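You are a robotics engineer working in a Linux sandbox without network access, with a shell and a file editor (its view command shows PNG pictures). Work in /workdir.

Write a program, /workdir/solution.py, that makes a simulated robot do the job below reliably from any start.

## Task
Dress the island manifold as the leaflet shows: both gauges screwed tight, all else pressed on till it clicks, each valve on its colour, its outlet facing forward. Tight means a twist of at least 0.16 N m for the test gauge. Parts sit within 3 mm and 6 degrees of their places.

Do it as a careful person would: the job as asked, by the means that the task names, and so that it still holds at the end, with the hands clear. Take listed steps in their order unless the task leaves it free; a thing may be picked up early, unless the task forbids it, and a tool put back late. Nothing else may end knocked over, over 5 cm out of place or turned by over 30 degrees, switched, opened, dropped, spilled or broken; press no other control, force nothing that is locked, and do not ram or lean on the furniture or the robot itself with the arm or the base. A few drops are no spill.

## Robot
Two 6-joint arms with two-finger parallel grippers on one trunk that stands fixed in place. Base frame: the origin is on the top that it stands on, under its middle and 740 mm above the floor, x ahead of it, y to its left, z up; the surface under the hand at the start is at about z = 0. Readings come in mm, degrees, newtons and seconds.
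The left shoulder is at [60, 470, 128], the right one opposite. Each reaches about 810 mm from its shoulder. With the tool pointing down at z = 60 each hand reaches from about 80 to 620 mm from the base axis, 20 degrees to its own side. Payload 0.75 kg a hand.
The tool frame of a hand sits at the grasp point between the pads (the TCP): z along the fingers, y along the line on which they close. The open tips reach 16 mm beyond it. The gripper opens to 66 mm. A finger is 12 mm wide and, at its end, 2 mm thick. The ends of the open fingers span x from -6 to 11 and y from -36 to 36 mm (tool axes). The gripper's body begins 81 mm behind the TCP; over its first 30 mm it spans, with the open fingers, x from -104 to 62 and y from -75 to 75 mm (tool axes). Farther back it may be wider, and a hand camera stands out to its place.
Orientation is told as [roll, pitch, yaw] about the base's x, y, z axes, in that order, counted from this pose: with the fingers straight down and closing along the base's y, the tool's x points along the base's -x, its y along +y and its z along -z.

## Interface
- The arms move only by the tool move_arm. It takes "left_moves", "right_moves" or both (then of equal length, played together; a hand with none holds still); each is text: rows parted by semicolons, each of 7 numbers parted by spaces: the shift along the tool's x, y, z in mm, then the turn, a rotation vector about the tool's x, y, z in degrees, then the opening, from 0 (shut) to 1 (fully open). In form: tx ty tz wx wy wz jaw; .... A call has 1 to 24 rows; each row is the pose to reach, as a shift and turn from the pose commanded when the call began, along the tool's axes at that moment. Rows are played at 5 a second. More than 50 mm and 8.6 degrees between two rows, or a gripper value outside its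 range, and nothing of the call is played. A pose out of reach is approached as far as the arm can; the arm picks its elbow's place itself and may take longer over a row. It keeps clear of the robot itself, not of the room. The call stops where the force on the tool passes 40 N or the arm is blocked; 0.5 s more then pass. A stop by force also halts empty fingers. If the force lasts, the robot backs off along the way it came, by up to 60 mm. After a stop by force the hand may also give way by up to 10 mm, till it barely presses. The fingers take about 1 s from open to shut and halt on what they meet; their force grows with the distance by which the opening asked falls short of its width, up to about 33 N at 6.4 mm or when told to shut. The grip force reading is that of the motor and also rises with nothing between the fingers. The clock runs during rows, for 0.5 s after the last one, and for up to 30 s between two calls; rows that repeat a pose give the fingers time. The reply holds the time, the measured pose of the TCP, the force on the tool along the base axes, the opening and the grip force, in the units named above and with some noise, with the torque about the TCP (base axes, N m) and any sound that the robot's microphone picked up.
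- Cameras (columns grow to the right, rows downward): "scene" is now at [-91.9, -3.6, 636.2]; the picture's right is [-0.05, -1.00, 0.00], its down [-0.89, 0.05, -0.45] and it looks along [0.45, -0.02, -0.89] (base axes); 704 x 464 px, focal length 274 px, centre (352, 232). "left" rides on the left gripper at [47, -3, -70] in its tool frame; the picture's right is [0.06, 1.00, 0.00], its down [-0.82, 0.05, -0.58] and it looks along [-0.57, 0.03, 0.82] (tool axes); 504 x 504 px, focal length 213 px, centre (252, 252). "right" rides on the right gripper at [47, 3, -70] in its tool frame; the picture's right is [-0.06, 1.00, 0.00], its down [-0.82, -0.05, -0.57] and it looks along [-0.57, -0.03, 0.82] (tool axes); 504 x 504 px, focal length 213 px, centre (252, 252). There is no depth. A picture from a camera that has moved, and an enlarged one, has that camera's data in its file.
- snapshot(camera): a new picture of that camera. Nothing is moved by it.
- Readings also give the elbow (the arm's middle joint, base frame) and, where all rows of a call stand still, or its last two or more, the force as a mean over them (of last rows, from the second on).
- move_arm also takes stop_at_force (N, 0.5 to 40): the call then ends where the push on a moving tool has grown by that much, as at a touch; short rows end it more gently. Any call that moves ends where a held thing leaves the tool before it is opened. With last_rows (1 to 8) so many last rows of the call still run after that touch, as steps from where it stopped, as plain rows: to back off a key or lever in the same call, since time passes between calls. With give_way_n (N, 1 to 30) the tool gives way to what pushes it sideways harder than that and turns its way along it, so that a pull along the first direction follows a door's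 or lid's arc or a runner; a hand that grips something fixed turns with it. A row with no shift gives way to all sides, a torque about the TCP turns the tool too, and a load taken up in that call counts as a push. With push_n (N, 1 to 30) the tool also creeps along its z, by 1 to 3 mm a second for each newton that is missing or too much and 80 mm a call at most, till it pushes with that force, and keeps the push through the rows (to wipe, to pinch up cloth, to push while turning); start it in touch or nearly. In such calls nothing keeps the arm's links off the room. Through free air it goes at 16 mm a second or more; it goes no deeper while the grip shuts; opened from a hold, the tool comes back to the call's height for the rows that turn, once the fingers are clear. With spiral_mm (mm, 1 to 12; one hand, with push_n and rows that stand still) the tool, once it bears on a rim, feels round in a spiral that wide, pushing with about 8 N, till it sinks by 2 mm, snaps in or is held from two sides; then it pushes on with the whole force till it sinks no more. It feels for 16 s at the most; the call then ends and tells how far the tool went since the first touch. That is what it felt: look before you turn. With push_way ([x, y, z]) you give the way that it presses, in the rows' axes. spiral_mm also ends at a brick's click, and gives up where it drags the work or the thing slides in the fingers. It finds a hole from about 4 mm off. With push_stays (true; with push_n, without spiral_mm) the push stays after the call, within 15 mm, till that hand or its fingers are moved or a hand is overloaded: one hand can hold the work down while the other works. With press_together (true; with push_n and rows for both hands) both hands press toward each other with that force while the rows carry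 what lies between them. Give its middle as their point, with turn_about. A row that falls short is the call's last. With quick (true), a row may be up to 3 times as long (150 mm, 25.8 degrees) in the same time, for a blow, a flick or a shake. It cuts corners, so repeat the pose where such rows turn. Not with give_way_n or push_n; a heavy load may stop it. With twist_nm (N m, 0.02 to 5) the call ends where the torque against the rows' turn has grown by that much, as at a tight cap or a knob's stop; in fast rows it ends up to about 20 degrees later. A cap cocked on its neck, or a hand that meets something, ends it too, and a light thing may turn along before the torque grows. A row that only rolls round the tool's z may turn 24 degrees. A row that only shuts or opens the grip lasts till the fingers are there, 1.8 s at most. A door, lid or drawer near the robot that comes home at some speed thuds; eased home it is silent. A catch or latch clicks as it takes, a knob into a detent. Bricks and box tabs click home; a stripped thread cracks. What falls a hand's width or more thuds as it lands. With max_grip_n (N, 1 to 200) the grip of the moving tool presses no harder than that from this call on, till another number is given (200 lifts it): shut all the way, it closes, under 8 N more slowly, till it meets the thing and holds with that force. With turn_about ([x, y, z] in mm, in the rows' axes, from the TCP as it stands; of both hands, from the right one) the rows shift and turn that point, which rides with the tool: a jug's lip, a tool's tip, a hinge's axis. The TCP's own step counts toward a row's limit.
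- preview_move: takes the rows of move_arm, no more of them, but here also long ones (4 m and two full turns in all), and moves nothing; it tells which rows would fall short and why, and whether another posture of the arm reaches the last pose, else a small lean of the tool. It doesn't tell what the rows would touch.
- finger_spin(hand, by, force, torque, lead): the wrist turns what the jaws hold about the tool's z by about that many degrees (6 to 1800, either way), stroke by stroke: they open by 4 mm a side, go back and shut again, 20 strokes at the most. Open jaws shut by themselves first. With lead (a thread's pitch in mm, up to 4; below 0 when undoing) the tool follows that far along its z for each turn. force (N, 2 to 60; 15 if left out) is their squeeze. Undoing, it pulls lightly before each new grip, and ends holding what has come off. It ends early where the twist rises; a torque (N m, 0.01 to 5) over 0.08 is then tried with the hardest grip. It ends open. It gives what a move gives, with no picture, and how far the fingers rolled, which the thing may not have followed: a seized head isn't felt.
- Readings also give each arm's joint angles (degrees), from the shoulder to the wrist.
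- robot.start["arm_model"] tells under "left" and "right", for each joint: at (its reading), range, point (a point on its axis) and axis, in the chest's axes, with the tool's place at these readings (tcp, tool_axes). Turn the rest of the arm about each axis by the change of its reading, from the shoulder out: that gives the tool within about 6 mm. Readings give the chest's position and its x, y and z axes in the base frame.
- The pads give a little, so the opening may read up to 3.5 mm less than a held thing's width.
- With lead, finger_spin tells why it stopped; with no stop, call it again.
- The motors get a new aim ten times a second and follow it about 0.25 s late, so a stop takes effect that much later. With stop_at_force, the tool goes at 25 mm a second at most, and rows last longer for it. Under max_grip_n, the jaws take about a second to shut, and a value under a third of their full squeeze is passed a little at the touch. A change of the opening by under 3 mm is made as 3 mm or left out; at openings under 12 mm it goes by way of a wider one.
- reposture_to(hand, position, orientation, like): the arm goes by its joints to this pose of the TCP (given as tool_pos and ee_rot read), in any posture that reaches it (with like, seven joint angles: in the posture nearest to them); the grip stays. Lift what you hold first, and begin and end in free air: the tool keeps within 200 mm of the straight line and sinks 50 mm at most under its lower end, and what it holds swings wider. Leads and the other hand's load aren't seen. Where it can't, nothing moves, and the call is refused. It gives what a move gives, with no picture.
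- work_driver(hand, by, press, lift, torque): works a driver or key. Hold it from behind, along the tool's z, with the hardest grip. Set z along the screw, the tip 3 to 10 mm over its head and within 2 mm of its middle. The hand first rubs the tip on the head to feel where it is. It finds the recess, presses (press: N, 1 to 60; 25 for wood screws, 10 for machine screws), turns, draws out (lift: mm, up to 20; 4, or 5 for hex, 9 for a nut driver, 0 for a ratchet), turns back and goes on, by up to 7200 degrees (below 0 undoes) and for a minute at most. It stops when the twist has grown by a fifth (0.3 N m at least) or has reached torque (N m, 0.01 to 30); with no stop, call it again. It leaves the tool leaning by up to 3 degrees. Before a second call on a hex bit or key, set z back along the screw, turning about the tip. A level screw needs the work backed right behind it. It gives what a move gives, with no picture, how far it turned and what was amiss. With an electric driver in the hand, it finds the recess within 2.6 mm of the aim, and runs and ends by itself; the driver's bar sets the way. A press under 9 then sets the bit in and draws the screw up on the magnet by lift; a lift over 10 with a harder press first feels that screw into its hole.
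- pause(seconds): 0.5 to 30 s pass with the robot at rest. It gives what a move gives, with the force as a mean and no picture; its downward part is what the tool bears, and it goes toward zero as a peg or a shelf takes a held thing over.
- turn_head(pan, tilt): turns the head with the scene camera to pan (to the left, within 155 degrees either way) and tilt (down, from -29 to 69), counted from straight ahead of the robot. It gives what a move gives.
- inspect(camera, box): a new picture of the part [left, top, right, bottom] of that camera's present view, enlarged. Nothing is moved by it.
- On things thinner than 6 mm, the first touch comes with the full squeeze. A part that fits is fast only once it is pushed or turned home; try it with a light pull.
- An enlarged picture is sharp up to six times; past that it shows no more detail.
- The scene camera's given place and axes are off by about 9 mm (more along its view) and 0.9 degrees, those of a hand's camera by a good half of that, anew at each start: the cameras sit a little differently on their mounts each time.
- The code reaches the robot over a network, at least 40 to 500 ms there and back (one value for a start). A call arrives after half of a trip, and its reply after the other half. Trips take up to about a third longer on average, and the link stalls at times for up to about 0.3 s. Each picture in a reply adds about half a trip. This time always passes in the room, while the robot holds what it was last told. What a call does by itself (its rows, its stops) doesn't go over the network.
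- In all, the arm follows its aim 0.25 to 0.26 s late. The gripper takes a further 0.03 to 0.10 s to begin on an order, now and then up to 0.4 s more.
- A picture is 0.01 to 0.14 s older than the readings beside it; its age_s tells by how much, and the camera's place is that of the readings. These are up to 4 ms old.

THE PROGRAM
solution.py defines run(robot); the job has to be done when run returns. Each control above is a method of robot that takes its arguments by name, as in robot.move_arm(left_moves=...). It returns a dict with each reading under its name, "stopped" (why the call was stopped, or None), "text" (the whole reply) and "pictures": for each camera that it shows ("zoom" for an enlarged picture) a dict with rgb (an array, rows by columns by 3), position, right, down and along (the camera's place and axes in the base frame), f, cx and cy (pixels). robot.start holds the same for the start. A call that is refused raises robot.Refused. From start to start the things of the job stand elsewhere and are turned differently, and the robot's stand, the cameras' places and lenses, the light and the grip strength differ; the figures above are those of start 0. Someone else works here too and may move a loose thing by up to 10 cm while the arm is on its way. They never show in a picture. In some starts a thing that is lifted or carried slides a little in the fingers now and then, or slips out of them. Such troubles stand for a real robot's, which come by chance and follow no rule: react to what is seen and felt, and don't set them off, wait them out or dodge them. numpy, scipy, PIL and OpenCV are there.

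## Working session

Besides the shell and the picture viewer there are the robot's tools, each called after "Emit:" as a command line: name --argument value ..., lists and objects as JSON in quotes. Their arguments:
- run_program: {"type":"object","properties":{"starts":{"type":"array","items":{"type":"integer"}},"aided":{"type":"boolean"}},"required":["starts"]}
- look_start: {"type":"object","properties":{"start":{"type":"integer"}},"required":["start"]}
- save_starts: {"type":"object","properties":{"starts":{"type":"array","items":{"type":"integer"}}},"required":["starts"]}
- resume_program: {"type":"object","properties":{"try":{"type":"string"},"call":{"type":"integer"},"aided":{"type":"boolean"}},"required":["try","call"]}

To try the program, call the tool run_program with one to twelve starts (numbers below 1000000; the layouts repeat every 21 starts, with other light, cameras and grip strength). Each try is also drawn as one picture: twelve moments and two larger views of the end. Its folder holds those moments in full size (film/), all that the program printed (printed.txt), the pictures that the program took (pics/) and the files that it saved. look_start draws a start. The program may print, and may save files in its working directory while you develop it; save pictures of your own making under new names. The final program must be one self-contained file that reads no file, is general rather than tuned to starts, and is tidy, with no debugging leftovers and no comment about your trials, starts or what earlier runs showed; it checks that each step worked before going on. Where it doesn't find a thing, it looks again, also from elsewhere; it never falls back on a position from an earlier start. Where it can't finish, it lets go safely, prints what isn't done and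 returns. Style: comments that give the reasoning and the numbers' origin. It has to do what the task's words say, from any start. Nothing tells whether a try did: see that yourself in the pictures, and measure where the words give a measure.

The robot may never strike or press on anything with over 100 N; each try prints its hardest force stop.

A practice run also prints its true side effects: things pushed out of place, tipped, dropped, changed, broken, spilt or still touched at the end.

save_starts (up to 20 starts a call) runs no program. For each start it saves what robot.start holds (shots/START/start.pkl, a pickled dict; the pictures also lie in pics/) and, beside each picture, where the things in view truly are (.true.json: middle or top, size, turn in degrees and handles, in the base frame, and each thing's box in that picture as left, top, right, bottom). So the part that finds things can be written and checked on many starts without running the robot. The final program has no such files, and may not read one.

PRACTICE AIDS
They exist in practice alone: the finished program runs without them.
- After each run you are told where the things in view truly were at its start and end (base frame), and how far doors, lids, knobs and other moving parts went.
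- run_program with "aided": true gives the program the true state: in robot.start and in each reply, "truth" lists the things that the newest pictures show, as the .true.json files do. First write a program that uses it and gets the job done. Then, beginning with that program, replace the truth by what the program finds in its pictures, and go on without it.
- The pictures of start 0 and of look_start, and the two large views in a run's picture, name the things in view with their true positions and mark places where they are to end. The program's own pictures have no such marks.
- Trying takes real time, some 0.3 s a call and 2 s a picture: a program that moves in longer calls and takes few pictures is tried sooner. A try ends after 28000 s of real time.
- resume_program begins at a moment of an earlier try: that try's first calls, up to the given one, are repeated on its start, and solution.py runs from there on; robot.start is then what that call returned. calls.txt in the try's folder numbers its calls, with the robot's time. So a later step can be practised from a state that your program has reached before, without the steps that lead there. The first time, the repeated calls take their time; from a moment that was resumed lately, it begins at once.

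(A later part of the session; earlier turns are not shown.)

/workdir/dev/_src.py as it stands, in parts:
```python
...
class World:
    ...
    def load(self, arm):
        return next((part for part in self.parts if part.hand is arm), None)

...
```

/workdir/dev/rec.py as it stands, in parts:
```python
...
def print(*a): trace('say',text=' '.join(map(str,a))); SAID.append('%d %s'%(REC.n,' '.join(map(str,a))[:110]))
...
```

```bash
cd /workdir; cat src/i_find.py
```

```text
# --------------------------------------------------------------------------------------------------
# Finding the loose parts.
# --------------------------------------------------------------------------------------------------


def upright(pose):
    return pose[2, 2] > 0.97


def on_end(pose):
    return abs(pose[2, 2]) > 0.97


def level(pose):
    """A round part's pose, spun about its axis so that its y is level: then some of its grasps close level too."""
    return pose if on_end(pose) else pose @ rot_z(bearing(*pose[2, :2]) + 180)


def in_block(kind, pose):
    return kind in (RED_PIPE, BLUE_PIPE) and upright(pose)


def on_bench(world, place):
    """The manifold is screwed to the middle of the bench, which the pictures show to be 800 by 1200 mm."""
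    return np.all(np.abs(carry(inv(world.manifold), place)[:2]) < (400, 600))


def part_skin(kind, pose, view):
    points, materials, area = skin_in_view(kind.shape, pose, view)
    free = points[:, 2] > (BLOCK_TOP if in_block(kind, pose) else -np.inf)
    return points[free], materials[free], area


def support(kind, pose, view, reach=0.0, step=1.0):
    """Slide the part over the bench by up to reach. At the best place: the mm2 that speak for it, those in sight, the pose."""
    points, materials, area = part_skin(kind, pose, view)
    shifts = grid(span(reach, step), span(reach, step), [0])
    votes, shows = evidence(view, points + shifts[:, None], materials)
    best = np.argmax(votes.sum(1) - 0.05 * norm(shifts, axis=1))
    return votes[best].sum() * area, shows[best].sum() * area, shift(*shifts[best]) @ pose


def patches(world, view, material):
    """The middle pixels of patches of that material which no known thing accounts for."""
    covered = cv2.dilate(np.isfinite(view.depth).astype(np.uint8), np.ones((2, 2))).repeat(4, 0).repeat(4, 1)
    coloured = (LIKELIEST[view.bins] == material) & (EVIDENCE[material, view.bins] > 0.5)
    mask = (coloured & (covered[:view.size[1], :view.size[0]] == 0)).astype(np.uint8)
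    _, _, stats, middles = cv2.connectedComponentsWithStats(cv2.morphologyEx(mask, cv2.MORPH_OPEN, np.ones((2, 2))))
    places = view.on_level(middles, 20)
    # The smallest mark is a valve's band seen end on, the largest a gauge's dial.
    return [middle for middle, place, area in zip(middles[1:], places[1:], stats[1:, 4])
            if on_bench(world, place) and area > 12 and 50 < area / view.per_mm(place) ** 2 < 3500]


def most_support(tries):
    return max(tries, key=lambda found: found[0])


def turned_rests(kind, rest, place, yaws):
    """The poses in which a part rests that way with its middle over place. A round part on end looks the same at any yaw."""
    yaws = yaws if kind.outlet or not on_end(rest) else [0]
    return shift(*place[:2]) @ rot_z(yaws) @ shift(*-(rest @ kind.middle)[:2, 3]) @ rest


def explain(kind, view, pixel, material, rests):
    """The pose, among the ways to rest, in which the part has that material at the pixel and suits the picture best."""
    tries = []
    for rest in rests:
        for pose in turned_rests(kind, rest, view.on_level(pixel[None], (rest @ kind.middle)[2, 3])[0], range(0, 360, 20)):
            points, materials, _ = part_skin(kind, pose, view)
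            if np.any(materials == material):
                mark = points[materials == material].mean(0)
                tries.append(support(kind, shift(*(view.on_level(pixel[None], mark[2])[0] - mark)) @ pose, view, 10, 5))
    if not tries:
        return None
    pose = most_support(tries)[2]
    middle = shift(*(pose @ kind.middle)[:2, 3])
    return most_support([support(kind, middle @ rot_z(yaw) @ inv(middle) @ pose, view, 4, 2) for yaw in (0, -7, 7, -14, 14)])


def rested(kind, pose):
    """The pose set right onto the bench, if it is nearly so: the bench is known better than a picture tells height and lean."""
    middle = pose @ kind.middle
    for rest in kind.rests:
        own = middle if kind.outlet or on_end(rest) else level(middle)
        miss = own @ inv(rest @ kind.middle)
        if angle_between(miss[:3, 2], Z) < 10 and abs(middle[2, 3] - (rest @ kind.middle)[2, 3]) < 7:
            turned = rot_z(bearing(*miss[:2, 0])) @ rest
            return shift(*(middle - turned @ kind.middle)[:2, 3]) @ turned
    return pose


def fit_kind(kind, pose, views, *how):
    """fit_edges for one part. No picture tells how a round part is spun about its axis."""
    return fit_edges([(kind.shape, SAME)], pose, views, *how, spin=bool(kind.outlet))


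def fit_resting(kind, pose, views, others, reaches):
    """Fit a part that rests on something: free to slide and turn, but hardly to rise or lean."""
    frame = shift(*(pose @ kind.middle)[:3, 3])
    if in_block(kind, pose):
        others = others + [(BLOCK, shift(*pose[:2, 3]) @ shift(y=PIPE_PITCH / 2))]
    fit = fit_kind(kind, pose, views, others, frame, (8, 8, 1, 1, 1, 12), reaches)
    fit.pose = rested(kind, fit.pose)
    return fit


def fit_any_rest(kind, pose, views, others, reaches):
    """Colours find a part, but may mistake how it rests there: a valve's outlet to the left for one to the right, say.

    So every way that they allow is fitted, and the edges decide; the given pose gives way only to a clearly better one."""
    place, yaws = (pose @ kind.middle)[:3, 3], bearing(*pose[:2, 2]) + np.arange(0, 360, 20)
    tries = [most_support([support(kind, way, views[0], 6, 2) for way in turned_rests(kind, rest, place, yaws)])
             for rest in kind.rests]
    least = max(0.7 * support(kind, pose, views[0])[0], 0)
    starts = [pose] + [way for speaks, _, way in tries if speaks > least]
    fits = [fit_resting(kind, start, views, others, reaches) for start in starts]
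    return max(fits, key=lambda fit: fit.count * fit.share * (1.2 if fit is fits[0] else 1))


class Candidate:
    """A part that one view suggests, weighed in all views."""

    def __init__(self, kind, pose, views):
        self.kind, self.pose = kind, pose
        self.weigh(views)

    def weigh(self, views):
        place = (self.pose @ self.kind.middle)[:3, 3]
        views = [view for view in views if view.holds(view.project(place), -20)]
        speaks, shows = np.array([support(self.kind, self.pose, view, 3, 3)[:2] for view in views] + [(0, 1)]).T
        sharpness = np.array([min(view.per_mm(place), 1.5) for view in views] + [1])
        self.views = [views[i] for i in np.argsort(-speaks[:-1] * sharpness[:-1])[:3] if speaks[i] > 0]
        self.share = np.sum(speaks * sharpness) / np.sum(shows * sharpness)
        self.area = speaks.max()


def missing(world):
    counts = {kind: sum(seat.kind is kind for seat in SEATS) - sum(part.kind is kind for part in world.parts) for kind in KINDS}
    return [kind for kind, count in counts.items() if count > 0]


def place_block(world):
    """The block is of the bench's colour, so it is placed by the two pipes in it."""
    feet = [part.pose[:3, 3] for part in world.parts if in_block(part.kind, part.pose) and not part.seat and not part.hand]
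    if len(feet) == 2:
        world.block = shift(*np.mean(feet, 0)[:2]) @ rot_z(bearing(*(feet[0] - feet[1])[:2]) + 90)


def find_block(world, view):
    """Without both pipes, only its dark holes and a shade of colour tell the block, which may have been pushed."""
    others = [thing for thing in world.things() if thing[0] is not BLOCK]
    view.cover(others + view.screens, 60)
    top = grid(span(28, 4), span(58, 4), [BLOCK_TOP])
    hole, beside = np.hypot(top[:, 0], np.abs(top[:, 1]) - PIPE_PITCH / 2) < 9, BLOCK_SOLID.distance(top) > 0
    materials, signs, pose = np.where(hole, BLACK, BOARD), np.select([hole, beside], [2, -1], 1), world.block
    for reach, turn, step in ((110, 90, 9), (9, 9, 3)):
        pose = search_bench(view, top, materials, signs, pose, reach, turn, step)
    old, new = (fit_edges([(BLOCK, SAME)], start, [view], others, start, (6, 6, 0.1, 0.1, 0.1, 6), (6, 3, 2))
                for start in (world.block, pose))
    trace("block", old=(old.share, old.count), new=(new.share, new.count), pose=new.pose, before=world.block)
    if new.count > max(1.5 * old.count, 24):
        world.block = flat(new.pose)


def core(kind):
    """Points on a part's axis, well inside of it, as balls."""
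    return grid([0], [0], np.linspace(8, kind.length - 8, 5), [0])


def plausible(world, kind, pose):
    """Whether a part can be there: on the bench, inside of nothing else, not behind the leaflet, not twice sought in vain."""
    place = (pose @ kind.middle)[:3, 3]
    behind, aside, _ = carry(inv(world.leaflet), place)
    return ((in_block(kind, pose) or clearance(carry_balls(pose[None], core(kind)), world.solids())[0] > 2)
            and on_bench(world, place) and not (behind > 0 and abs(aside) < 215) and world.doubts(kind, place) < 2)


def hide_known(world, views):
    for view in views:
        view.uncover()
        view.cover(world.things(*world.parts) + view.screens)
        view.cover([(part.kind.shape, part.pose) for part in world.parts], 30)


def add_sighted(world, kinds, searched, views, least, unusual):
    """Add the parts of these kinds that the searched views suggest, and that account for at least so many mm2."""
    candidates = []
    for view, material in itertools.product(searched, {mark for kind in kinds for mark in kind.marks}):
        for pixel, kind in itertools.product(patches(world, view, material), kinds):
            rests = kind.rests if unusual else kind.rests[:kind.usual]
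            found = material in kind.marks and explain(kind, view, pixel, material, rests)
            if found and found[0] > max(least, 0.3 * found[1]):
                candidates.append(Candidate(kind, found[2], views))
    # The part that accounts for most goes first, and hides its pixels from the smaller ones that might be a piece of it.
    for candidate in sorted(candidates, key=lambda candidate: -candidate.area * candidate.share):
        candidate.weigh(views)
        if candidate.kind in missing(world) and candidate.share > 0.35 and candidate.area * candidate.share > least:
            fit = fit_any_rest(candidate.kind, candidate.pose, candidate.views, world.things(), (5, 3, 2))
            if fit.share > 0.35 and fit.count > 25 and plausible(world, candidate.kind, fit.pose):
                world.parts.append(Part(candidate.kind, fit.pose))
                place_block(world)
                for view in views:
                    view.cover([(candidate.kind.shape, fit.pose)], 30)


def detect(world, views, unusual=False):
    """Add those of the missing parts that the views show: first what shows large, then the best of the rest.

    A cap looks much like the socket of a valve or an arrester, so it comes late, and gives way to a large part in its place."""
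    caps = [part for part in world.loose if part.kind is CAP]
    world.parts = [part for part in world.parts if part not in caps]
    hide_known(world, views)
    for view in views:
        add_sighted(world, [kind for kind in missing(world) if kind is not CAP], [view], views, 600, unusual)
    world.parts += [cap for cap in caps if plausible(world, CAP, cap.pose)]
    hide_known(world, views)
    add_sighted(world, missing(world), views, views, 150, unusual)


def scene_tiles(world):
    """The bench as the head sees it, enlarged about three times."""
    return [world.look_scene(np.array([x, y, 0.0]), (250, 180)) for x in (130, 450) for y in (400, 0, -400)]


def lookout(world, arm, target, yaws=range(-150, 151, 30), distance=240):
    """The nearest free joint angles from which the hand looks steeply down on target; None if there are none."""
    yaw, tilt = grid(yaws, (-30, -15, 0, 15)).T
    tools = looking_at(arm, target, distance, yaw, tilt)
    joints = arm.joints_at(tools)
    free = (joint_room(joints) > 3) & (world.room(arm, joints, world.solids(), FULL_GAP) > TRAVEL_ROOM + 4)
    cost = np.abs(tilt + 30) + 0.2 * np.abs(joints[:, 5] - arm.joints[5])
    return joints[free][cost[free].argmin()] if free.any() else None


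def fit_tumbled(world, kind, spot, views):
    """Fit a part that passes through spot at any slant: the colours suggest a dozen poses, and the edges decide."""
    def ranked(poses):
        votes = [sum(evidence(view, points, materials)[0].sum() * area for view in views
                     for points, materials, area in [skin_in_view(kind.shape, pose, view)]) for pose in poses]
        return poses[np.argsort(votes)[::-1]]

    for view in views:
        view.uncover()
        view.cover(world.things() + view.screens)
    spins = range(0, 360, 60) if kind.outlet else [0]
    yaw, tilt, spin, share = grid(range(0, 360, 30), range(0, 181, 30), spins, (0.15, 0.5, 0.85)).T
    poses = ranked(shift(*spot) @ rot_z(yaw) @ rot_y(tilt) @ rot_z(spin) @ shift(z=-share * kind.length))
    nudges, fits = np.r_[np.zeros((1, 6)), np.eye(6), -np.eye(6)] * (1, 1, 1, 2, 2, 4), []
    while len(poses) and len(fits) < 12:
        pose = poses[0]
        other_side = bool(kind.outlet) & (poses[:, :3, 0] @ pose[:3, 0] < 0)
        poses = poses[(angle_between(poses[:, :3, 2], pose[:3, 2]) > 40) | other_side]
        for size in np.repeat((5, 2.5), 5):
            pose = ranked(pose @ kind.middle @ from_step(size * nudges) @ inv(kind.middle))[0]
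        fits.append(fit_kind(kind, pose, views, world.things(), pose @ kind.middle, (4, 4, 4, 10, 10, 15), (5, 3, 2, 1.5)))
    return max(fits, key=lambda fit: fit.count * fit.share)


def stray_spots(world, kind, views):
    """Up to three places in the open where several views have one of the part's colours."""
    points = carry(world.manifold, grid(span(392, 7), span(595, 7), range(10, 110, 7)))
    votes = np.max([sum(evidence(view, points, mark)[0] for view in views) for mark in kind.marks], 0)
    points = points[np.argsort(-votes)[:min(np.sum(votes > 1.5), 3000)]]
    points, spots = points[clearance(np.c_[points, 0 * points[:, 0]][:, None], world.solids()) > 4], []
    while len(points) and len(spots) < 3:
        spots.append(points[0])
        points = points[norm(points - points[0], axis=1) > 40]
    return spots


def look_round(world, spot):
    """Close views of a place from all sides that a hand gets to, and one from the head."""
    views = []
    for arm in sorted(world.arms, key=lambda arm: -arm.side * spot[1]):
        for yaw in (-135, -45, 45, 135):
            if len(views) < 4 and (station := lookout(world, arm, spot, (yaw - 15, yaw, yaw + 15), 190)) is not None:
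                world.travel(arm, station)
                views.append(world.look(arm))
        world.park(arm)
    return views + [world.look_scene(spot, (120, 90))]


def detect_strays(world, views):
    """A part that fell may lie on the manifold's board, across its tubes or against something else."""
    for view in views:
        view.uncover()
        view.cover(world.things() + view.screens, 200, BOARD)       # the colours of known things are no sign of it
    for kind in missing(world):
        for spot in stray_spots(world, kind, views):
            if kind in missing(world):
                close = look_round(world, spot)
                fit = fit_tumbled(world, kind, spot, close)
                colours = Candidate(kind, fit.pose, close).share
                trace("stray", kind=kind.name, spot=spot, share=fit.share, count=fit.count, colour=colours, pose=fit.pose, views=len(close))
                if fit.share > 0.4 and fit.count > 50 and colours > 0.35 and plausible(world, kind, fit.pose):
                    world.parts.append(Part(kind, rested(kind, fit.pose)))


def survey(world, views=(), near=()):
    """Look for the missing parts: from the head, then with the hands wherever the head's sight is blocked.

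    Parts that were lost near some places may have fallen, and then rest in unusual ways."""
    for arm in world.arms:
        world.park(arm)
        arm.jaw = 1.0                                       # shut fingers would fill much of the hand's picture
    if world.block is not None and sum(in_block(part.kind, part.pose) for part in world.loose) < 2:
        find_block(world, world.look_scene(world.block[:3, 3], (250, 180)))
    views = scene_tiles(world) + list(views)
    detect(world, views, bool(near))
    round_manifold = carry(world.manifold, [(130, 120, 0), (130, -120, 0), (0, 270, 0), (0, -270, 0), (0, 70, 0), (0, -70, 0)])
    beside = [(x, side * y, 0) for x, y in ((500, 330), (300, 520), (20, 150)) for side in (1, -1)]
    for target in np.array([*near, *round_manifold, *beside]):
        arm = world.arms[int(target[1] < 0)]
        if missing(world) and (station := lookout(world, arm, target)) is not None:
            world.travel(arm, station)
            views.insert(0, world.look(arm))
            detect(world, views[:1], bool(near))
    if missing(world):
        detect(world, views, True)
    if missing(world):
        detect_strays(world, views)


def look_again(world):
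    """Find the parts that have gone from their places: first from where the hands are, then all over the bench."""
    near, world.lost = world.lost, []
    views = [world.look(arm) for arm in world.arms if not world.parked(arm)]
    detect(world, views, True)
    if missing(world):
        survey(world, views, near)
```

```bash
cd /workdir; cat src/j_plan.py; cat src/k_handle.py
```

```text
# --------------------------------------------------------------------------------------------------
# Planning: which hand takes a part, how, and by what way it gets to its seat. A part goes there
# directly, or from hand to hand, or it is first set down where it can be taken better.
# Choices are rated in one measure of cost; an easy pick or fit costs about 5, an impossible one inf.
# --------------------------------------------------------------------------------------------------

TAKE_PLAY, LEAVE_PLAY = 7, 4        # how far from a part each finger is opened to take it and to let it go
# In a tight place one finger goes down closer to the part, or even wedges it aside: that finger's play, and the cost of it.
TIGHT_PLAYS = ((3, 8), (-1.5, 30))
# Beside its own turret a hand stops short of a part's middle and takes it with the very tips: by how much, and the cost of it.
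SHORT_PICKS = ((3.5, 10), (7, 30), (10, 60))
LIFT = 45                           # how far a part is lifted straight up; that gets a pipe out of its block
EXTRA_STEP = 30                     # the cost of a handover, or of setting a part down and taking it again
STUCK = 300                         # costs above this stand for places from which no way to the seat is known yet

# hold: the tool's pose in the part's frame; width: the part's between the pads; gap: the opening on the way in.
Pick = collections.namedtuple("Pick", "cost arm hold width gap", defaults=(np.inf, None, None, None, None))


def cheapest(*choices):
    return min(choices, key=lambda choice: choice[0])


def stand_off(kind, holds):
    """How far back along its z the tool has to be for its tips to be well clear of the part."""
    x, _, z = np.moveaxis(carry(inv(holds), kind.balls[:, :3]), -1, 0)
    return 36 - np.min(np.where(np.abs(x) < 28, z, 0), -1)


def fitting_tilts(kind):
    """How far a part may lean in the hand that fits it, away from the hand's camera and toward it.

    A gauge is screwed by the wrist's roll. A cap that leans toward the camera hides its mouth and shows too few edges."""
    return {GAUGE: (0, 0), CAP: (45, 15)}.get(kind, (45, 45))


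class Grasps:
    """The ways to hold a kind of part: the fingers close across its axis, at any tilt and any spin round it."""

    def __init__(self, kind):
        self.spins = np.arange(0, 360, 7.5)
        rank, self.tilt, self.spin = grid(range(len(kind.holds)), range(-165, 181, 15), self.spins).T
        height = np.take(kind.holds, rank.astype(int))
        pad = shift(z=7) if kind is GAUGE else PAD                  # a gauge has to be on the axis that the wrist rolls about
        self.holds = shift(z=height) @ rot_z(self.spin) @ rot_y(180 + self.tilt) @ inv(pad)
        self.width = np.array([2 * kind.radius_between(h - 6, h + 6) for h in height])
        self.back, free = stand_off(kind, self.holds), np.ones(len(height), bool)
        for back, play in ((0, 2), (0, TAKE_PLAY), (12, LEAVE_PLAY), (24, LEAVE_PLAY)):
            balls = carry_balls(self.holds[free] @ shift(z=-back), gripper_balls(self.width[free] + 2 * play))
            free[free] = clearance(balls, kind.solids, 2.0) > 1.5
        self.cost = np.where(free, 2 * rank, np.inf)
        # Held anywhere but on its flats, a valve's hexagon turns to them under the push, and the outlet with it.
        self.on_hexagon = bool(kind.outlet) & (height > 40)
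        away, toward = fitting_tilts(kind)
        self.fits = (free & (rank < kind.fits) & (self.tilt >= -away) & (self.tilt <= toward)
                     & (self.spin % np.where(self.on_hexagon, 60, 15) == np.where(self.on_hexagon, 30, 0)))

    def beside(self, hold, width):
        """The cost of each fitting grasp while the other hand has the part."""
        cost, near = np.full(len(self.holds), np.inf), np.flatnonzero(self.fits)
        for back, gap in ((0, width), (0, width + 2 * TAKE_PLAY), (20, width)):
            balls = carry_balls(self.holds[near] @ shift(z=-back), gripper_balls(self.width[near] + 2 * TAKE_PLAY))
            room = clearance(balls, gripper_solids(hold, gap), 15.0)
            cost[near] = np.where(room > 5, np.maximum(60 / np.maximum(room, 5), np.nan_to_num(cost[near], posinf=0)), np.inf)
            near = near[room > 5]
        return cost

    @functools.cache
    def beside_grasp(self, index):
        return self.beside(self.holds[index], self.width[index])

    def distinct(self, cost, count):
        """The cheapest grasps, one for each height and tilt."""
        table = cost.reshape(-1, len(self.spins))
        rows = [row for row in np.argsort(table.min(1))[:count] if np.isfinite(table[row].min())]
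        return [row * len(self.spins) + table[row].argmin() for row in rows]


grasps_of = functools.cache(Grasps)


def tips_height(tools, gap):
    """The height of the lowest corner of the fingers' ends, as FINGER has them."""
    x, y, z, height = tools[:, 2].T
    return height + 3 * x + 16 * z - 4 * np.abs(x) - (gap / 2 + 2) * np.abs(y)


def rate(world, arm, tools, gap, back, solids, strict=True, wanted=True, ample=-1):
    """The cost of working at each tool pose. A part goes in and out straight up and down, the empty hand along its z by back.

    Plans are strict, so that a grip that comes out a little askew still serves. Less room than ample is a last resort."""
    cost, tilt = np.full(len(tools), np.inf), angle_between(tools[:, :3, 2], -Z)
    gap = np.minimum(np.broadcast_to(gap, len(tools)), FULL_GAP)
    index = np.flatnonzero(wanted & (tilt < (50 if strict else 62)) & (tips_height(tools, gap) > (1 if strict else -1)))
    behind = tools[index] @ shift(z=-np.broadcast_to(back, len(tools))[index])
    joints = arm.joints_at(np.array([tools[index], behind, shift(z=LIFT) @ tools[index]]))
    reach, room, least = joint_room(joints).min(0) + (-2 if strict else 3), np.full(len(index), np.inf), 1 if strict else -1
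    for way_point in joints[:2]:
        good = (reach > 0) & (room > least)
        room[good] = np.minimum(room[good], world.room(arm, way_point[good], solids[1:], gap[index[good]]))    # all but the bench
    good = (reach > 0) & (room > least)
    index, room, reach = index[good], room[good], reach[good]
    cost[index] = 60 / (room - least + 1) + 30 * np.maximum(ample - room, 0) + 60 / (reach + 4) + (tilt[index] / 15) ** 2
    return cost


def rate_at_seat(world, arm, tools, gap, back, solids, strict=False, wanted=True):
    """The same for work at a seat. The hand steers by its camera there, which should see a good quarter of the two tubes;
    and under a push it may slide on by some mm, where a finger must not come down on a neighbour."""
    tubes = carry(world.manifold, grid((FRONT, BACK), range(-175, 176, 25), [TUBE_Z]))
    seen = carry(inv(shift(z=30) @ tools @ arm.mount), tubes)
    in_sight = np.mean(np.abs(seen[..., :2]).max(-1) < 1.1 * seen[..., 2], -1)     # the picture reaches 50 degrees to each side
    return (world.shunned(arm, tools) + 500 * np.maximum(0.28 - in_sight, 0)
            + rate(world, arm, tools, gap, back, solids, strict, wanted & (in_sight > 0.1), 6.5))


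def fitting_cost(world, part, homes):
    """The cost of fitting the held part at each of these poses. To be pushed, its axis has to be well between the pads;
    to be screwed, on the wrist's."""
    hold = inv(part.grip)
    off_wrist = angle_between(part.grip[:3, 2], -Z) > 4 or norm(carry(part.grip, (0, 0, 36))[:2]) > 4
    if ((part.kind is GAUGE and off_wrist) or norm((hold @ PAD)[:2, 3]) > 6.5
            or bearing(-part.grip[2, 2], part.grip[0, 2]) > fitting_tilts(part.kind)[1] + 15):
        return np.full(len(homes), np.inf)
    return rate_at_seat(world, part.hand, homes @ hold, part.width + 2 * LEAVE_PLAY, stand_off(part.kind, hold), world.solids())


def seat_pose(world, seat):
    return world.manifold @ seat.pose


def off_board(world, place):
    """How far a place is from the manifold's board, seen from above."""
    return norm(np.maximum(np.abs(carry(inv(world.manifold), place)[:2]) - (89, 200), 0))


class Planner:
    """Plans for one part and its seat; the seats before that one count as filled."""

    def __init__(self, world, part, seat):
        self.world, self.part, self.seat, self.grasps = world, part, seat, grasps_of(part.kind)
        filled = [other.seat for other in world.parts]
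        self.to_come = [solid.moved(seat_pose(world, other)) for other in SEATS[:SEATS.index(seat)] if other not in filled
                        for solid in other.kind.solids]
        self.solids = world.solids(part)

    def fit_cost(self):
        """For each arm, the cost of fitting the part with each grasp."""
        grasps, costs = self.grasps, {}
        for arm in self.world.arms:
            cost = grasps.cost + rate_at_seat(self.world, arm, seat_pose(self.world, self.seat) @ grasps.holds,
                                              grasps.width + 2 * LEAVE_PLAY, grasps.back, self.solids + self.to_come,
                                              True, grasps.fits)
            if not self.part.kind.outlet:                           # a round part may go on at any spin
                cost = cost.reshape(-1, len(grasps.spins)).min(1).repeat(len(grasps.spins))
            costs[arm] = cost
        return costs

    def picks(self, arm, pose, solids):
        """For each grasp, the best way to come by it at that pose: a Pick of arrays."""
        grasps, best = self.grasps, None
        floor = BOARD_TOP * (off_board(self.world, (pose @ self.part.kind.middle)[:3, 3]) == 0)
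        wanted = np.isfinite(grasps.cost) & (grasps.spin % (15 if on_end(pose) else 7.5) == 0)
        ways = [(TAKE_PLAY, 0, 0, 0), *((*tight, side, 0) for tight in TIGHT_PLAYS for side in (-1, 1))]
        outward = (pose @ self.part.kind.middle - arm.shoulder)[:3, 3] * (1, 1, 0)
        ways += [(LEAVE_PLAY, extra, 0, short) for short, extra in SHORT_PICKS if norm(outward) < 160]
        for play, extra, side, short in ways:
            if best and best.cost.min() < extra + 8:
                continue
            x, _, z = short * (unit(outward) @ (pose @ grasps.holds)[:, :3, :3]).T
            holds, gap = grasps.holds @ shift(x, side * (TAKE_PLAY - play) / 2, z), grasps.width + TAKE_PLAY + play
            # A hand that leans stays back, so that its lower tip clears the bench; the part is then held nearer the tips.
            back = np.clip(1.1 * (floor + 2.2 - tips_height(pose @ holds, gap)), 0, 5.5)
            holds = holds @ shift(z=-back)
            cost = (grasps.cost + extra + 1.5 * back + self.world.shunned(arm, pose @ holds)
                    + rate(self.world, arm, pose @ holds, gap, grasps.back, solids, wanted=wanted))
            best = best or Pick(cost, [arm] * len(cost), holds, grasps.width, gap)
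            better = cost < best.cost
            best.cost[better], best.hold[better], best.gap[better] = cost[better], holds[better], gap[better]
        return best

    def best_pick(self, pose, solids):
        """The pick of the best way from pose to the seat without setting the part down, with the whole way's cost."""
        best = Pick()
        for arm in self.world.arms:
            picks, taker_cost = self.picks(arm, pose, solids), self.fit_cost[self.world.other(arm)]
            total = picks.cost + self.fit_cost[arm]
            for index in self.grasps.distinct(picks.cost, 12):
                if picks.cost[index] + EXTRA_STEP + taker_cost.min() < min(best.cost, total.min()):
                    handed = picks.cost[index] + EXTRA_STEP + np.min(taker_cost + self.grasps.beside_grasp(index))
                    total[index] = min(total[index], handed)
            best = cheapest(best, Pick(total.min(), *(field[total.argmin()] for field in picks[1:])))
        return best

    def prospect(self, pose):
        """The cost from a place on; where no way is known, a part is better off upright and between the arms."""
        guess = STUCK + angle_between(pose[:3, 2], Z) + abs(pose[1, 3]) / 4
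        return min(self.best_pick(pose, self.solids + self.to_come).cost, guess)

    def spots(self):
        """Free places on the bench, the roomy and near ones first."""
        places = grid(range(90, 500, 25), range(-400, 401, 25), [20])
        room = clearance(np.c_[places, 0 * places[:, 0]][:, None], self.solids[1:], 90.0)
        order = np.argsort(0.1 * norm(places - self.part.place, axis=1) - room)
        spots = []
        for place in places[order[room[order] > self.part.kind.radius + 22]]:
            if all(norm(place - other) > 45 for other in spots):
                spots.append(place)
        return spots

    def best_put(self, picks, strict=True):
        """Which of the picks, and which resting pose to set the part down in, lead on best: cost, pick and pose."""
        kind, best = self.part.kind, (np.inf, Pick(), None)
        rests = [rest for rest in kind.rests if not in_block(kind, rest) and rest[2, 2] > self.part.pose[2, 2] - 0.5]
        for count, spot in enumerate(self.spots() if picks else []):
            for rest in rests:
                spins = rot_z([0] if kind.outlet else range(0, 360, 10))
                poses = (turned_rests(kind, rest, spot, range(0, 360, 15))[:, None] @ spins).reshape(-1, 4, 4)
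                puts = [pick.cost + rate(self.world, pick.arm, poses @ pick.hold, pick.width + 2 * LEAVE_PLAY,
                                         stand_off(kind, pick.hold), self.solids, strict) for pick in picks]
                choice, turn = np.unravel_index(np.argmin(puts), np.shape(puts))
                cost = puts[choice][turn] + EXTRA_STEP + 0.5 * count
                if cost + 10 < best[0]:
                    best = cheapest(best, (cost + self.prospect(rested(kind, poses[turn])), picks[choice], poses[turn]))
            if best[0] < min(pick.cost for pick in picks) + 60 + 6 * count:      # the longer the search, the less choosy
                break
        return best

    def pick_to_move(self):
        choices = []
        for arm in self.world.arms:
            picks = self.picks(arm, self.part.pose, self.solids)
            choices += [Pick(*(field[index] for field in picks)) for index in self.grasps.distinct(picks.cost, 8)]
        cost, pick, _ = self.best_put(choices)
        return pick._replace(cost=cost)

    def pick(self):
        best = self.best_pick(self.part.pose, self.solids)
        return best if best.cost < 70 else cheapest(best, self.pick_to_move())

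    def ease(self, solids):
        return min(self.picks(arm, self.part.pose, solids).cost.min() for arm in self.world.arms)

    def walled_in(self):
        """Whether the parts that are fitted before it would make the part much harder to take."""
        lasting = self.world.solids(*self.world.loose)
        return off_board(self.world, self.part.place) < 120 and self.ease(lasting + self.to_come) > self.ease(lasting) + 15

    def blocker(self):
        """The loose part that is most in the way of taking this one, if any is."""
        near = [other for other in self.world.loose if other is not self.part and norm(other.place - self.part.place) < 130]
        if near and self.ease(self.world.solids(self.part, *near)) + 40 < self.ease(self.solids):
            return min(near, key=lambda other: (self.ease(self.world.solids(self.part, other)),
                                                norm(other.place - self.part.place)))
        return None

    def fit(self):
        """Cost and spin with which the holding hand can fit the part."""
        spins = rot_z([0] if self.part.kind.outlet else range(0, 360, 15))
        cost = fitting_cost(self.world, self.part, seat_pose(self.world, self.seat) @ spins)
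        return cost.min(), spins[cost.argmin()]

    def handover(self):
        """The other hand's pick, and the part's pose in the air for it."""
        world, part, grasps = self.world, self.part, self.grasps
        giver, taker = part.hand, world.other(part.hand)
        cost = self.fit_cost[taker] + grasps.beside(inv(part.grip), part.width)
        # In front of the manifold, and rather low, where a part that slips doesn't fall far.
        x, y, z, heading, slope, spin = grid((150, 230), (-70, 0, 70), (130, 200, 270),
                                             range(0, 360, 30), (0, 30, 60, 90), range(0, 360, 30)).T
        poses = shift(x, y, z) @ rot_z(heading) @ rot_y(slope) @ rot_z(spin) @ inv(part.kind.middle)
        way = shift(z=[0, -60])
        gives = giver.joints_at((poses @ inv(part.grip))[:, None] @ way)
        reached = joint_room(gives).min(1) > 5
        poses, gives, effort = poses[reached], gives[reached], 150 / joint_room(gives[reached]).min(1) + z[reached] / 40
        # Glare that blinds the taker comes with the way in which the part points, so a new try turns it well away from that.
        effort = effort + sum(40 * (angle_between(poses[:, :3, 2], axis) < 40) for axis in part.offered)
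        found = []
        for index in (index for index in np.argsort(cost)[:10] if np.isfinite(cost[index])):
            takes = taker.joints_at((poses @ grasps.holds[index])[:, None] @ way)
            reach = joint_room(takes).min(1)
            found += [(cost[index] + effort[i] + 150 / reach[i], index, i, takes[i]) for i in np.flatnonzero(reach > 5)]
        for _, index, i, takes in sorted(found, key=lambda choice: choice[0]):
            if all(world.room(arm, joints, self.solids, FULL_GAP).min() > TRAVEL_ROOM + 4
                   for arm, joints in ((giver, gives[i]), (taker, takes))):
                width = grasps.width[index]
                return Pick(cost[index] + EXTRA_STEP, taker, grasps.holds[index], width, width + 2 * TAKE_PLAY), poses[i]
        return Pick(), None
# --------------------------------------------------------------------------------------------------
# Handling a part: taking it, handing it over and setting it down.
# --------------------------------------------------------------------------------------------------


def locate(world, part, view):
    """Update a loose part's pose from a close view; False if it is gone. Parts near it that are gone are noted as lost too."""
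    view.uncover()
    view.cover(view.screens)
    view.cover(world.things(), -12)                         # a part must not hide itself
    for other in world.loose:
        if other is not part and view.per_mm(other.place) > 0.9 and view.holds(view.project(other.place), 40):
            speaks, shows, _ = support(other.kind, other.pose, view, 15, 3)
            trace("other", kind=other.kind.name, ev=speaks / max(shows, 1), shows=shows, place=other.place)
            if shows > 400 and speaks < 0 and not world.doubts(other.kind, other.place):    # found there again, it stays
                world.refute(other)
    speaks, shows, pose = support(part.kind, part.pose, view, 14, 2)
    fit = fit_any_rest(part.kind, pose, [view], world.things(part), (4, 2, 1.2))
    trace("locate", kind=part.kind.name, ev=speaks / max(shows, 1), shows=shows, share=fit.share, count=fit.count, pose=fit.pose, before=part.pose)
    # An empty place speaks against the part. At a flat angle, glare may leave little that speaks for it.
    if fit.share > (0.35 if speaks > 0 else 0.55) and fit.count > 20:
        part.pose = fit.pose
    elif speaks > 0.3 * shows:                              # seen end on it shows few edges, so its colours have to do
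        part.pose = pose
    else:
        world.refute(part)
    return part in world.parts


def fit_held(world, part, tool, views):
    """The pose of a part in the fingers of tool. It may have slid between the pads, or swung about their line."""
    def fit_from(pose):
        return fit_kind(part.kind, pose, views, world.things(part), tool @ PAD, (3, 1, 4, 3, 7, 4), (4, 2, 1.2, 1))

    expected = tool @ part.grip
    fit = fit_from(expected)
    if fit.share < 0.6:
        x, z, swing, spin = grid(span(9, 3), span(12, 4), span(30, 7.5), span(24 * bool(part.kind.outlet), 12)).T
        slips = tool @ PAD @ shift(x, 0, z) @ rot_y(swing) @ inv(tool @ PAD) @ expected @ rot_z(spin)
        votes = -0.002 * (np.abs(x) + np.abs(z) + np.abs(swing) / 3 + np.abs(spin) / 3)
        for view in views:
            view.uncover()
            view.cover(view.screens)
            points, materials, _ = skin(part.kind.shape, carry(inv(expected), view.eye), 24)
            votes = votes + evidence(view, carry(slips, points), materials)[0].mean(1)
        fit = max(fit, fit_from(slips[votes.argmax()]), key=lambda found: found.count)
    trace("held", kind=part.kind.name, share=fit.share, count=fit.count, grip=inv(tool) @ fit.pose, before=part.grip, tool=tool)
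    return fit


def still_held(part):
    """The pads give by up to 3.5 mm, and a hexagon may turn from its corners to its flats."""
    return part.hand.gap > part.width - 8


def measure_grip(world, part, views):
    """views[0] is the holding hand's. False if the part can't be made out."""
    if not still_held(part):
        raise Trouble(f"the {part.kind.name} is not in the fingers")
    fit = fit_held(world, part, views[0].tool, views)
    if fit.share > 0.3:
        part.grip = inv(views[0].tool) @ fit.pose
    return fit.share > 0.3


def shut_on(part, pick, pose):
    """Shut the fingers on a part that is at pose. They centre it between them."""
    arm = pick.arm
    arm.set_jaw(0, max_grip_n=200)
    if not pick.width - 8 < arm.gap < pick.width + 3:
        arm.set_jaw(pick.gap)
        return False
    grip = inv(arm.tool) @ pose
    part.hand, part.width = arm, pick.width
    part.grip = shift(y=-carry(grip, Z * (pick.hold @ PAD)[2, 3])[1]) @ grip
    return True


def withdraw(arm, distance):
    arm.slide(arm.tool @ shift(z=-distance))


def let_go(part, pose):
    """Open the fingers and leave the part at pose."""
    arm, back = part.hand, stand_off(part.kind, inv(part.grip))
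    arm.set_jaw(part.width + 2 * LEAVE_PLAY + 1)
    part.hand, part.pose = None, pose
    withdraw(arm, back)


def reach_for(world, part, pick):
    """Put the open fingers round a loose part. False if the pick has to be planned anew."""
    arm, back, planned = pick.arm, stand_off(part.kind, pick.hold), part.pose @ pick.hold
    world.failed.append((arm, planned))                     # till it has worked
    arm.jaw = min(pick.gap / FULL_GAP, 1)
    world.travel(arm, arm.joints_at(planned @ shift(z=-back)))
    if not locate(world, part, world.look(arm)):
        return False
    tool = part.pose @ pick.hold
    miss = to_step(inv(planned) @ tool)
    if (norm(miss[:3]) > 20 or norm(miss[3:]) > 15 or world.lost
            or np.isinf(rate(world, arm, tool[None], pick.gap, back, world.solids(part), False)[0])):
        world.failed.pop()                                  # not this pick's fault: things lie otherwise than was thought
        return False
    arm.settle(tool @ shift(z=14 - back), tool[:3, 2], 1)
    arrived = arm.advance(tool, 8) and (inv(tool) @ arm.tool)[2, 3] > -3.5
    trace("reached", miss=to_step(inv(tool) @ arm.tool), force=arm.force)
    # Someone may have moved it in the meantime, so look once more.
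    if arrived and locate(world, part, world.look(arm)) and not world.lost:
        miss = to_step(inv(part.pose @ pick.hold) @ arm.tool)
        if abs(miss[0]) < 4 and abs(miss[1]) < 8:
            return True
    withdraw(arm, back)
    return False


def take(world, part, pick):
    if not reach_for(world, part, pick):
        return
    arm = pick.arm
    if not shut_on(part, pick, part.pose):
        withdraw(arm, stand_off(part.kind, pick.hold))
        raise Trouble(f"the fingers missed the {part.kind.name}")
    world.failed.pop()
    arm.slide(shift(z=LIFT) @ arm.tool)
    measure_grip(world, part, [world.look(arm)])


def hand_over(world, part, pick, pose):
    giver, taker, back = part.hand, pick.arm, stand_off(part.kind, pick.hold)
    part.offered.append(pose[:3, 2])                        # till it has worked
    world.travel(giver, giver.joints_at(pose @ inv(part.grip)))
    measure_grip(world, part, [world.look(giver)])
    taker.jaw = pick.gap / FULL_GAP
    world.travel(taker, taker.joints_at(giver.tool @ part.grip @ pick.hold @ shift(z=-back - 10)))
    # The two arms disagree by a few mm, so the taker goes by its own sight of the part.
    seen = giver.tool @ part.grip
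    for _ in range(3):
        fit = fit_kind(part.kind, seen, [world.look(taker)], [], seen @ part.kind.middle, (3, 3, 3, 2, 2, 3), (6, 3, 1.5, 1))
        trace("over", kind=part.kind.name, share=fit.share, count=fit.count, miss=to_step(inv(seen) @ fit.pose))
        if fit.share < 0.3:
            raise Trouble(f"the {taker.name} hand doesn't see the {part.kind.name} in the other")
        seen, tool = fit.pose, fit.pose @ pick.hold
        miss = (inv(tool @ shift(z=12 - back)) @ taker.tool)[:3, 3]
        if norm(miss[:2]) < 1.2 and abs(miss[2]) < 2.5:
            break
        taker.settle(tool @ shift(z=12 - back), tool[:3, 2], 0.8)
    width, way_out = part.width, stand_off(part.kind, inv(part.grip))
    if not (taker.advance(tool, 8) and shut_on(part, pick, seen)):
        withdraw(taker, back)
        raise Trouble(f"the {taker.name} hand missed the {part.kind.name}")
    part.offered.pop()
    giver.set_jaw(width + 2 * TAKE_PLAY)
    withdraw(giver, way_out + 10)
    world.park(giver)
    measure_grip(world, part, [world.look(taker)])


def set_down(world, part, pose):
    arm = part.hand
    world.travel(arm, arm.joints_at(shift(z=30) @ pose @ inv(part.grip)))
    measure_grip(world, part, [world.look(arm)])
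    tool = pose @ inv(part.grip)
    arm.settle(shift(z=12) @ tool, -Z, 1.5)
    arm.advance(shift(z=-2) @ tool, 4)                      # a little too far, so that it surely rests when the fingers open
    if not still_held(part):
        raise Trouble(f"the {part.kind.name} is not in the fingers")
    let_go(part, rested(part.kind, arm.tool @ part.grip))
```

```bash
cd /workdir; grep -n "jolted" src/*.py; ls runs | tail -15; python3 - <<'E'
from PIL import Image
import glob,json
fs=sorted(glob.glob('/workdir/runs/040_start111/pics/*zoom*.png'))[:8]
for f in fs:
    j=json.load(open(f[:-4]+'.json')); print(f[-20:], Image.open(f).size, {k:j[k] for k in j if k in('f','cx','cy','box')})
E
cat dev/mkres.py; cat dev/res.py | cut -c1-200; cat dev/rec.py
```

```text
src/g_world.py:39:        self.jolted = False                                 # it was home, but a hand may have pulled it loose since
src/g_world.py:76:                next((wheel for wheel in fitted if wheel.seat.on is part.seat), part).jolted = True
src/l_fit.py:233:    press(arm, shift(z=-seated_miss(world, part)[2]) @ tool, 6, np.inf, clicks=2 if part.jolted and part.seat.on else 1)
src/l_fit.py:234:    part.home, part.jolted = part.home or arm.clicks > clicks, False
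src/l_fit.py:254:            part.home, part.jolted = screw(part, miss[2]), False
src/m_job.py:16:    return part is not None and part.home and not part.jolted and abs(seated_miss(world, part)[5]) < ASKEW
src/m_job.py:108:        (turn_seated if seated.kind is GAUGE or (seated.home and not seated.jolted) else press_on_top)(world, seated)
038_start99
039_start88
039_start90
040_start100
040_start101
040_start102
040_start103
040_start105
040_start106
040_start107
040_start108
040_start109
040_start110
040_start111
040_start112
11/pics/009_zoom.png (704, 464) {'f': 1011.6, 'cx': 356.3, 'cy': 269.7}
11/pics/051_zoom.png (704, 464) {'f': 857.3, 'cx': 863.9, 'cy': 19.6}
11/pics/052_zoom.png (704, 464) {'f': 857.3, 'cx': 348.3, 'cy': 22.1}
11/pics/053_zoom.png (704, 464) {'f': 852.8, 'cx': -155.6, 'cy': 26.9}
11/pics/054_zoom.png (704, 464) {'f': 1073.0, 'cx': 863.6, 'cy': 368.7}
11/pics/055_zoom.png (704, 464) {'f': 1073.0, 'cx': 350.5, 'cy': 371.8}
11/pics/056_zoom.png (704, 464) {'f': 1073.0, 'cx': -167.3, 'cy': 378.0}
1/pics/1028_zoom.png (704, 464) {'f': 1573.1, 'cx': 140.3, 'cy': 252.3}
import sys,ana,base64,zlib,pickle
L,T=ana.load(sys.argv[1]); n=int(sys.argv[2])
t=[t for t in T if t['tag']=='move' and t['n']<=n][-1]
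print('resume at call',t['n'],t['seat'])
s='RESUME=%r\n'%base64.b64encode(zlib.compress(pickle.dumps(t['state']))).decode()
if len(sys.argv)>3: s+='def dress(w):\n    for seat in SEATS[%d:][:%s]: fill(w,seat)\n'%([n for n in range(17) if ['back gauge','front gauge','back red pipe','front blue pipe','back cap','back arrester','front arrester','back red valve','back yellow valve','front blue valve','front green valve','front white valve','back red handwheel on the red valve','back red handwheel on the yellow valve','front blue handwheel on the blue valve','front blue handwheel on the green valve','front blue handwheel on the white valve'][n]==t['seat']][0],sys.argv[3])
open('res.py','w').write(s)
RESUME='eJy9WH9cTNn7bzT9VvmxK6EVyZZWmyxLxbkUUVvCakuSabrTnUwz0/xoKv2mEuPH1kgsEUu/Vuz6tHzVdkasLUsprbQUWkkTTZJ+kPreZuZmRdN8vi9f54/udJ7nOef9fp5zn+c5N5a8z9hUTTaiRBZCMoUTzBXJfjFQGk/+i0kJRkWYulCbi7H4jACUIxJO

OUT=[]
def gy():
    r=REC.snapshot(camera='scene')
    tr=r.get('truth'); 
    if not OUT: builtins.print(str(tr)[:600])
    return tr
def screw(part,height):
    arm=part.hand
    arm.set_jaw(0,max_grip_n=200)
    rows=[]
    for k in range(9):
        r=REC.pause(seconds=1)
        rows.append((round(float(arm.joints[5]),1),r[arm.name+'_wrist_torque'][2],gy()))
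        OUT.append(1)
        if abs(r[arm.name+'_wrist_torque'][2])>0.7: break
        arm.roll(2,2)
    trace('test',rows=rows)
    return True
def dress(w):
    for seat in STEPS[0]: turn_seated(w,w.on_seat(seat))


# ---- dev recorder
import pickle, time, traceback, sys, builtins
LOG=[]; TRACE=[]; SAID=[]
class Rec:
    def __init__(s,r): s.r=r; s.start=r.start; s.Refused=r.Refused; s.n=0; s.t=r.start['time']; s.np=0; s.w=None
    def __getattr__(s,name):
        def f(**k):
            r=getattr(s.r,name)(**k); s.n+=1; s.t=r.get('time',s.t)
            e={a:b for a,b in r.items() if a!='pictures'}
            e['pics']={c:{a:b for a,b in p.items() if a!='rgb'} for c,p in r.get('pictures',{}).items()}
            s.np+=len(e['pics']); fr=sys._getframe(1); st=[]
            while fr: st.append(fr.f_code.co_name); fr=fr.f_back
            e.update(n=s.n,name=name,args=k,tag='',stack=st[:st.index('run') if 'run' in st else 6][::-1]); LOG.append(e); return r
        return f
REC=None
def trace(tag,**k): TRACE.append(dict(tag=tag,n=REC.n,t=REC.t,cpu=time.process_time(),**k))
def print(*a): trace('say',text=' '.join(map(str,a))); SAID.append('%d %s'%(REC.n,' '.join(map(str,a))[:110]))
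def state(w):
    nm=lambda a:a.name if a else None
    ph=[(k.name,p) for k,p in w.phantoms]
    return pickle.loads(pickle.dumps(dict(arms={a.name:{k:v for k,v in a.__dict__.items() if k!='robot'} for a in w.arms},
        world={k:(ph if k=='phantoms' else [(a.name,t) for a,t in v] if k=='failed' else v) for k,v in w.__dict__.items() if k not in('robot','arms','parts','overview')},
        parts=[dict(p.__dict__,kind=p.kind.name,seat=SEATS.index(p.seat) if p.seat else None,hand=nm(p.hand)) for p in w.parts])))
def restore(robot,st):
    w=World.__new__(World); w.robot=robot; w.arms=[]; w.parts=[]
    for n,d in st['arms'].items():
        a=Arm.__new__(Arm); a.__dict__.update(d); a.robot=robot; w.arms.append(a)
        if 'sums' not in d: a.sums=np.eye(6,7); a.sums[3:,6]=-a.bias[:3,3]
    w.__dict__.update(st['world']); A={a.name:a for a in w.arms}; K={k.name:k for k in KINDS}
    w.phantoms=[(K[k],p) for k,p in getattr(w,'phantoms',[])]; w.lost=getattr(w,'lost',[])
    for d in st['parts']:
        p=Part(None,None); p.__dict__.update(d); p.kind=K[d['kind']]; p.seat=None if d['seat'] is None else SEATS[d['seat']]; p.hand=A.get(d['hand'])
        w.parts.append(p)
    w.failed=[(A[a],t) for a,t in getattr(w,'failed',[])]
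    return w
_view=World.view
def _v(self,camera,picture,pose,screens):
    v=_view(self,camera,picture,pose,screens); v.n=REC.n; trace('view',camera=camera,pose=pose,state=state(self)); return v
World.view=_v
_next=next_move
def next_move(world,seat): trace('move',seat=seat.name,state=state(world)); _next(world,seat)
def _wrap(name):
    f=globals()[name]
    def g(world,part,*a):
        trace('do',what=name,kind=part.kind.name,place=part.place,args=[dict(x._asdict(),arm=x.arm.name) if isinstance(x,Pick) else getattr(x,'name',x) for x in a]); return f(world,part,*a)
    globals()[name]=g
for _n in('take','hand_over','set_down','fit_part','press_on_top','turn_seated'): _wrap(_n)
_run=run
RESUME=None
def run(robot):
    global REC
    REC=Rec(robot); t0=time.time()
    try:
        if RESUME:
            import base64,zlib
            w=restore(REC,pickle.loads(zlib.decompress(base64.b64decode(RESUME)))); w.look_scene(); dress(w); wind_up(w)
        else: _run(REC)
    except Exception: print('CRASH'); SAID.append(traceback.format_exc()[-600:])
    finally:
        pickle.dump(LOG,open('log.pkl','wb')); pickle.dump(TRACE,open('trace.pkl','wb'))
        pickle.dump({k:(v if k!='pictures' else {c:{a:b for a,b in p.items() if a!='rgb'} for c,p in v.items()}) for k,v in robot.start.items()},open('start.pkl','wb'))
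        builtins.print('\n'.join(SAID[-6:])); builtins.print('calls',REC.n,'pics',REC.np,'sim %.0f'%REC.t,'cpu %.0f'%time.process_time(),'real %.0f'%(time.time()-t0))
```

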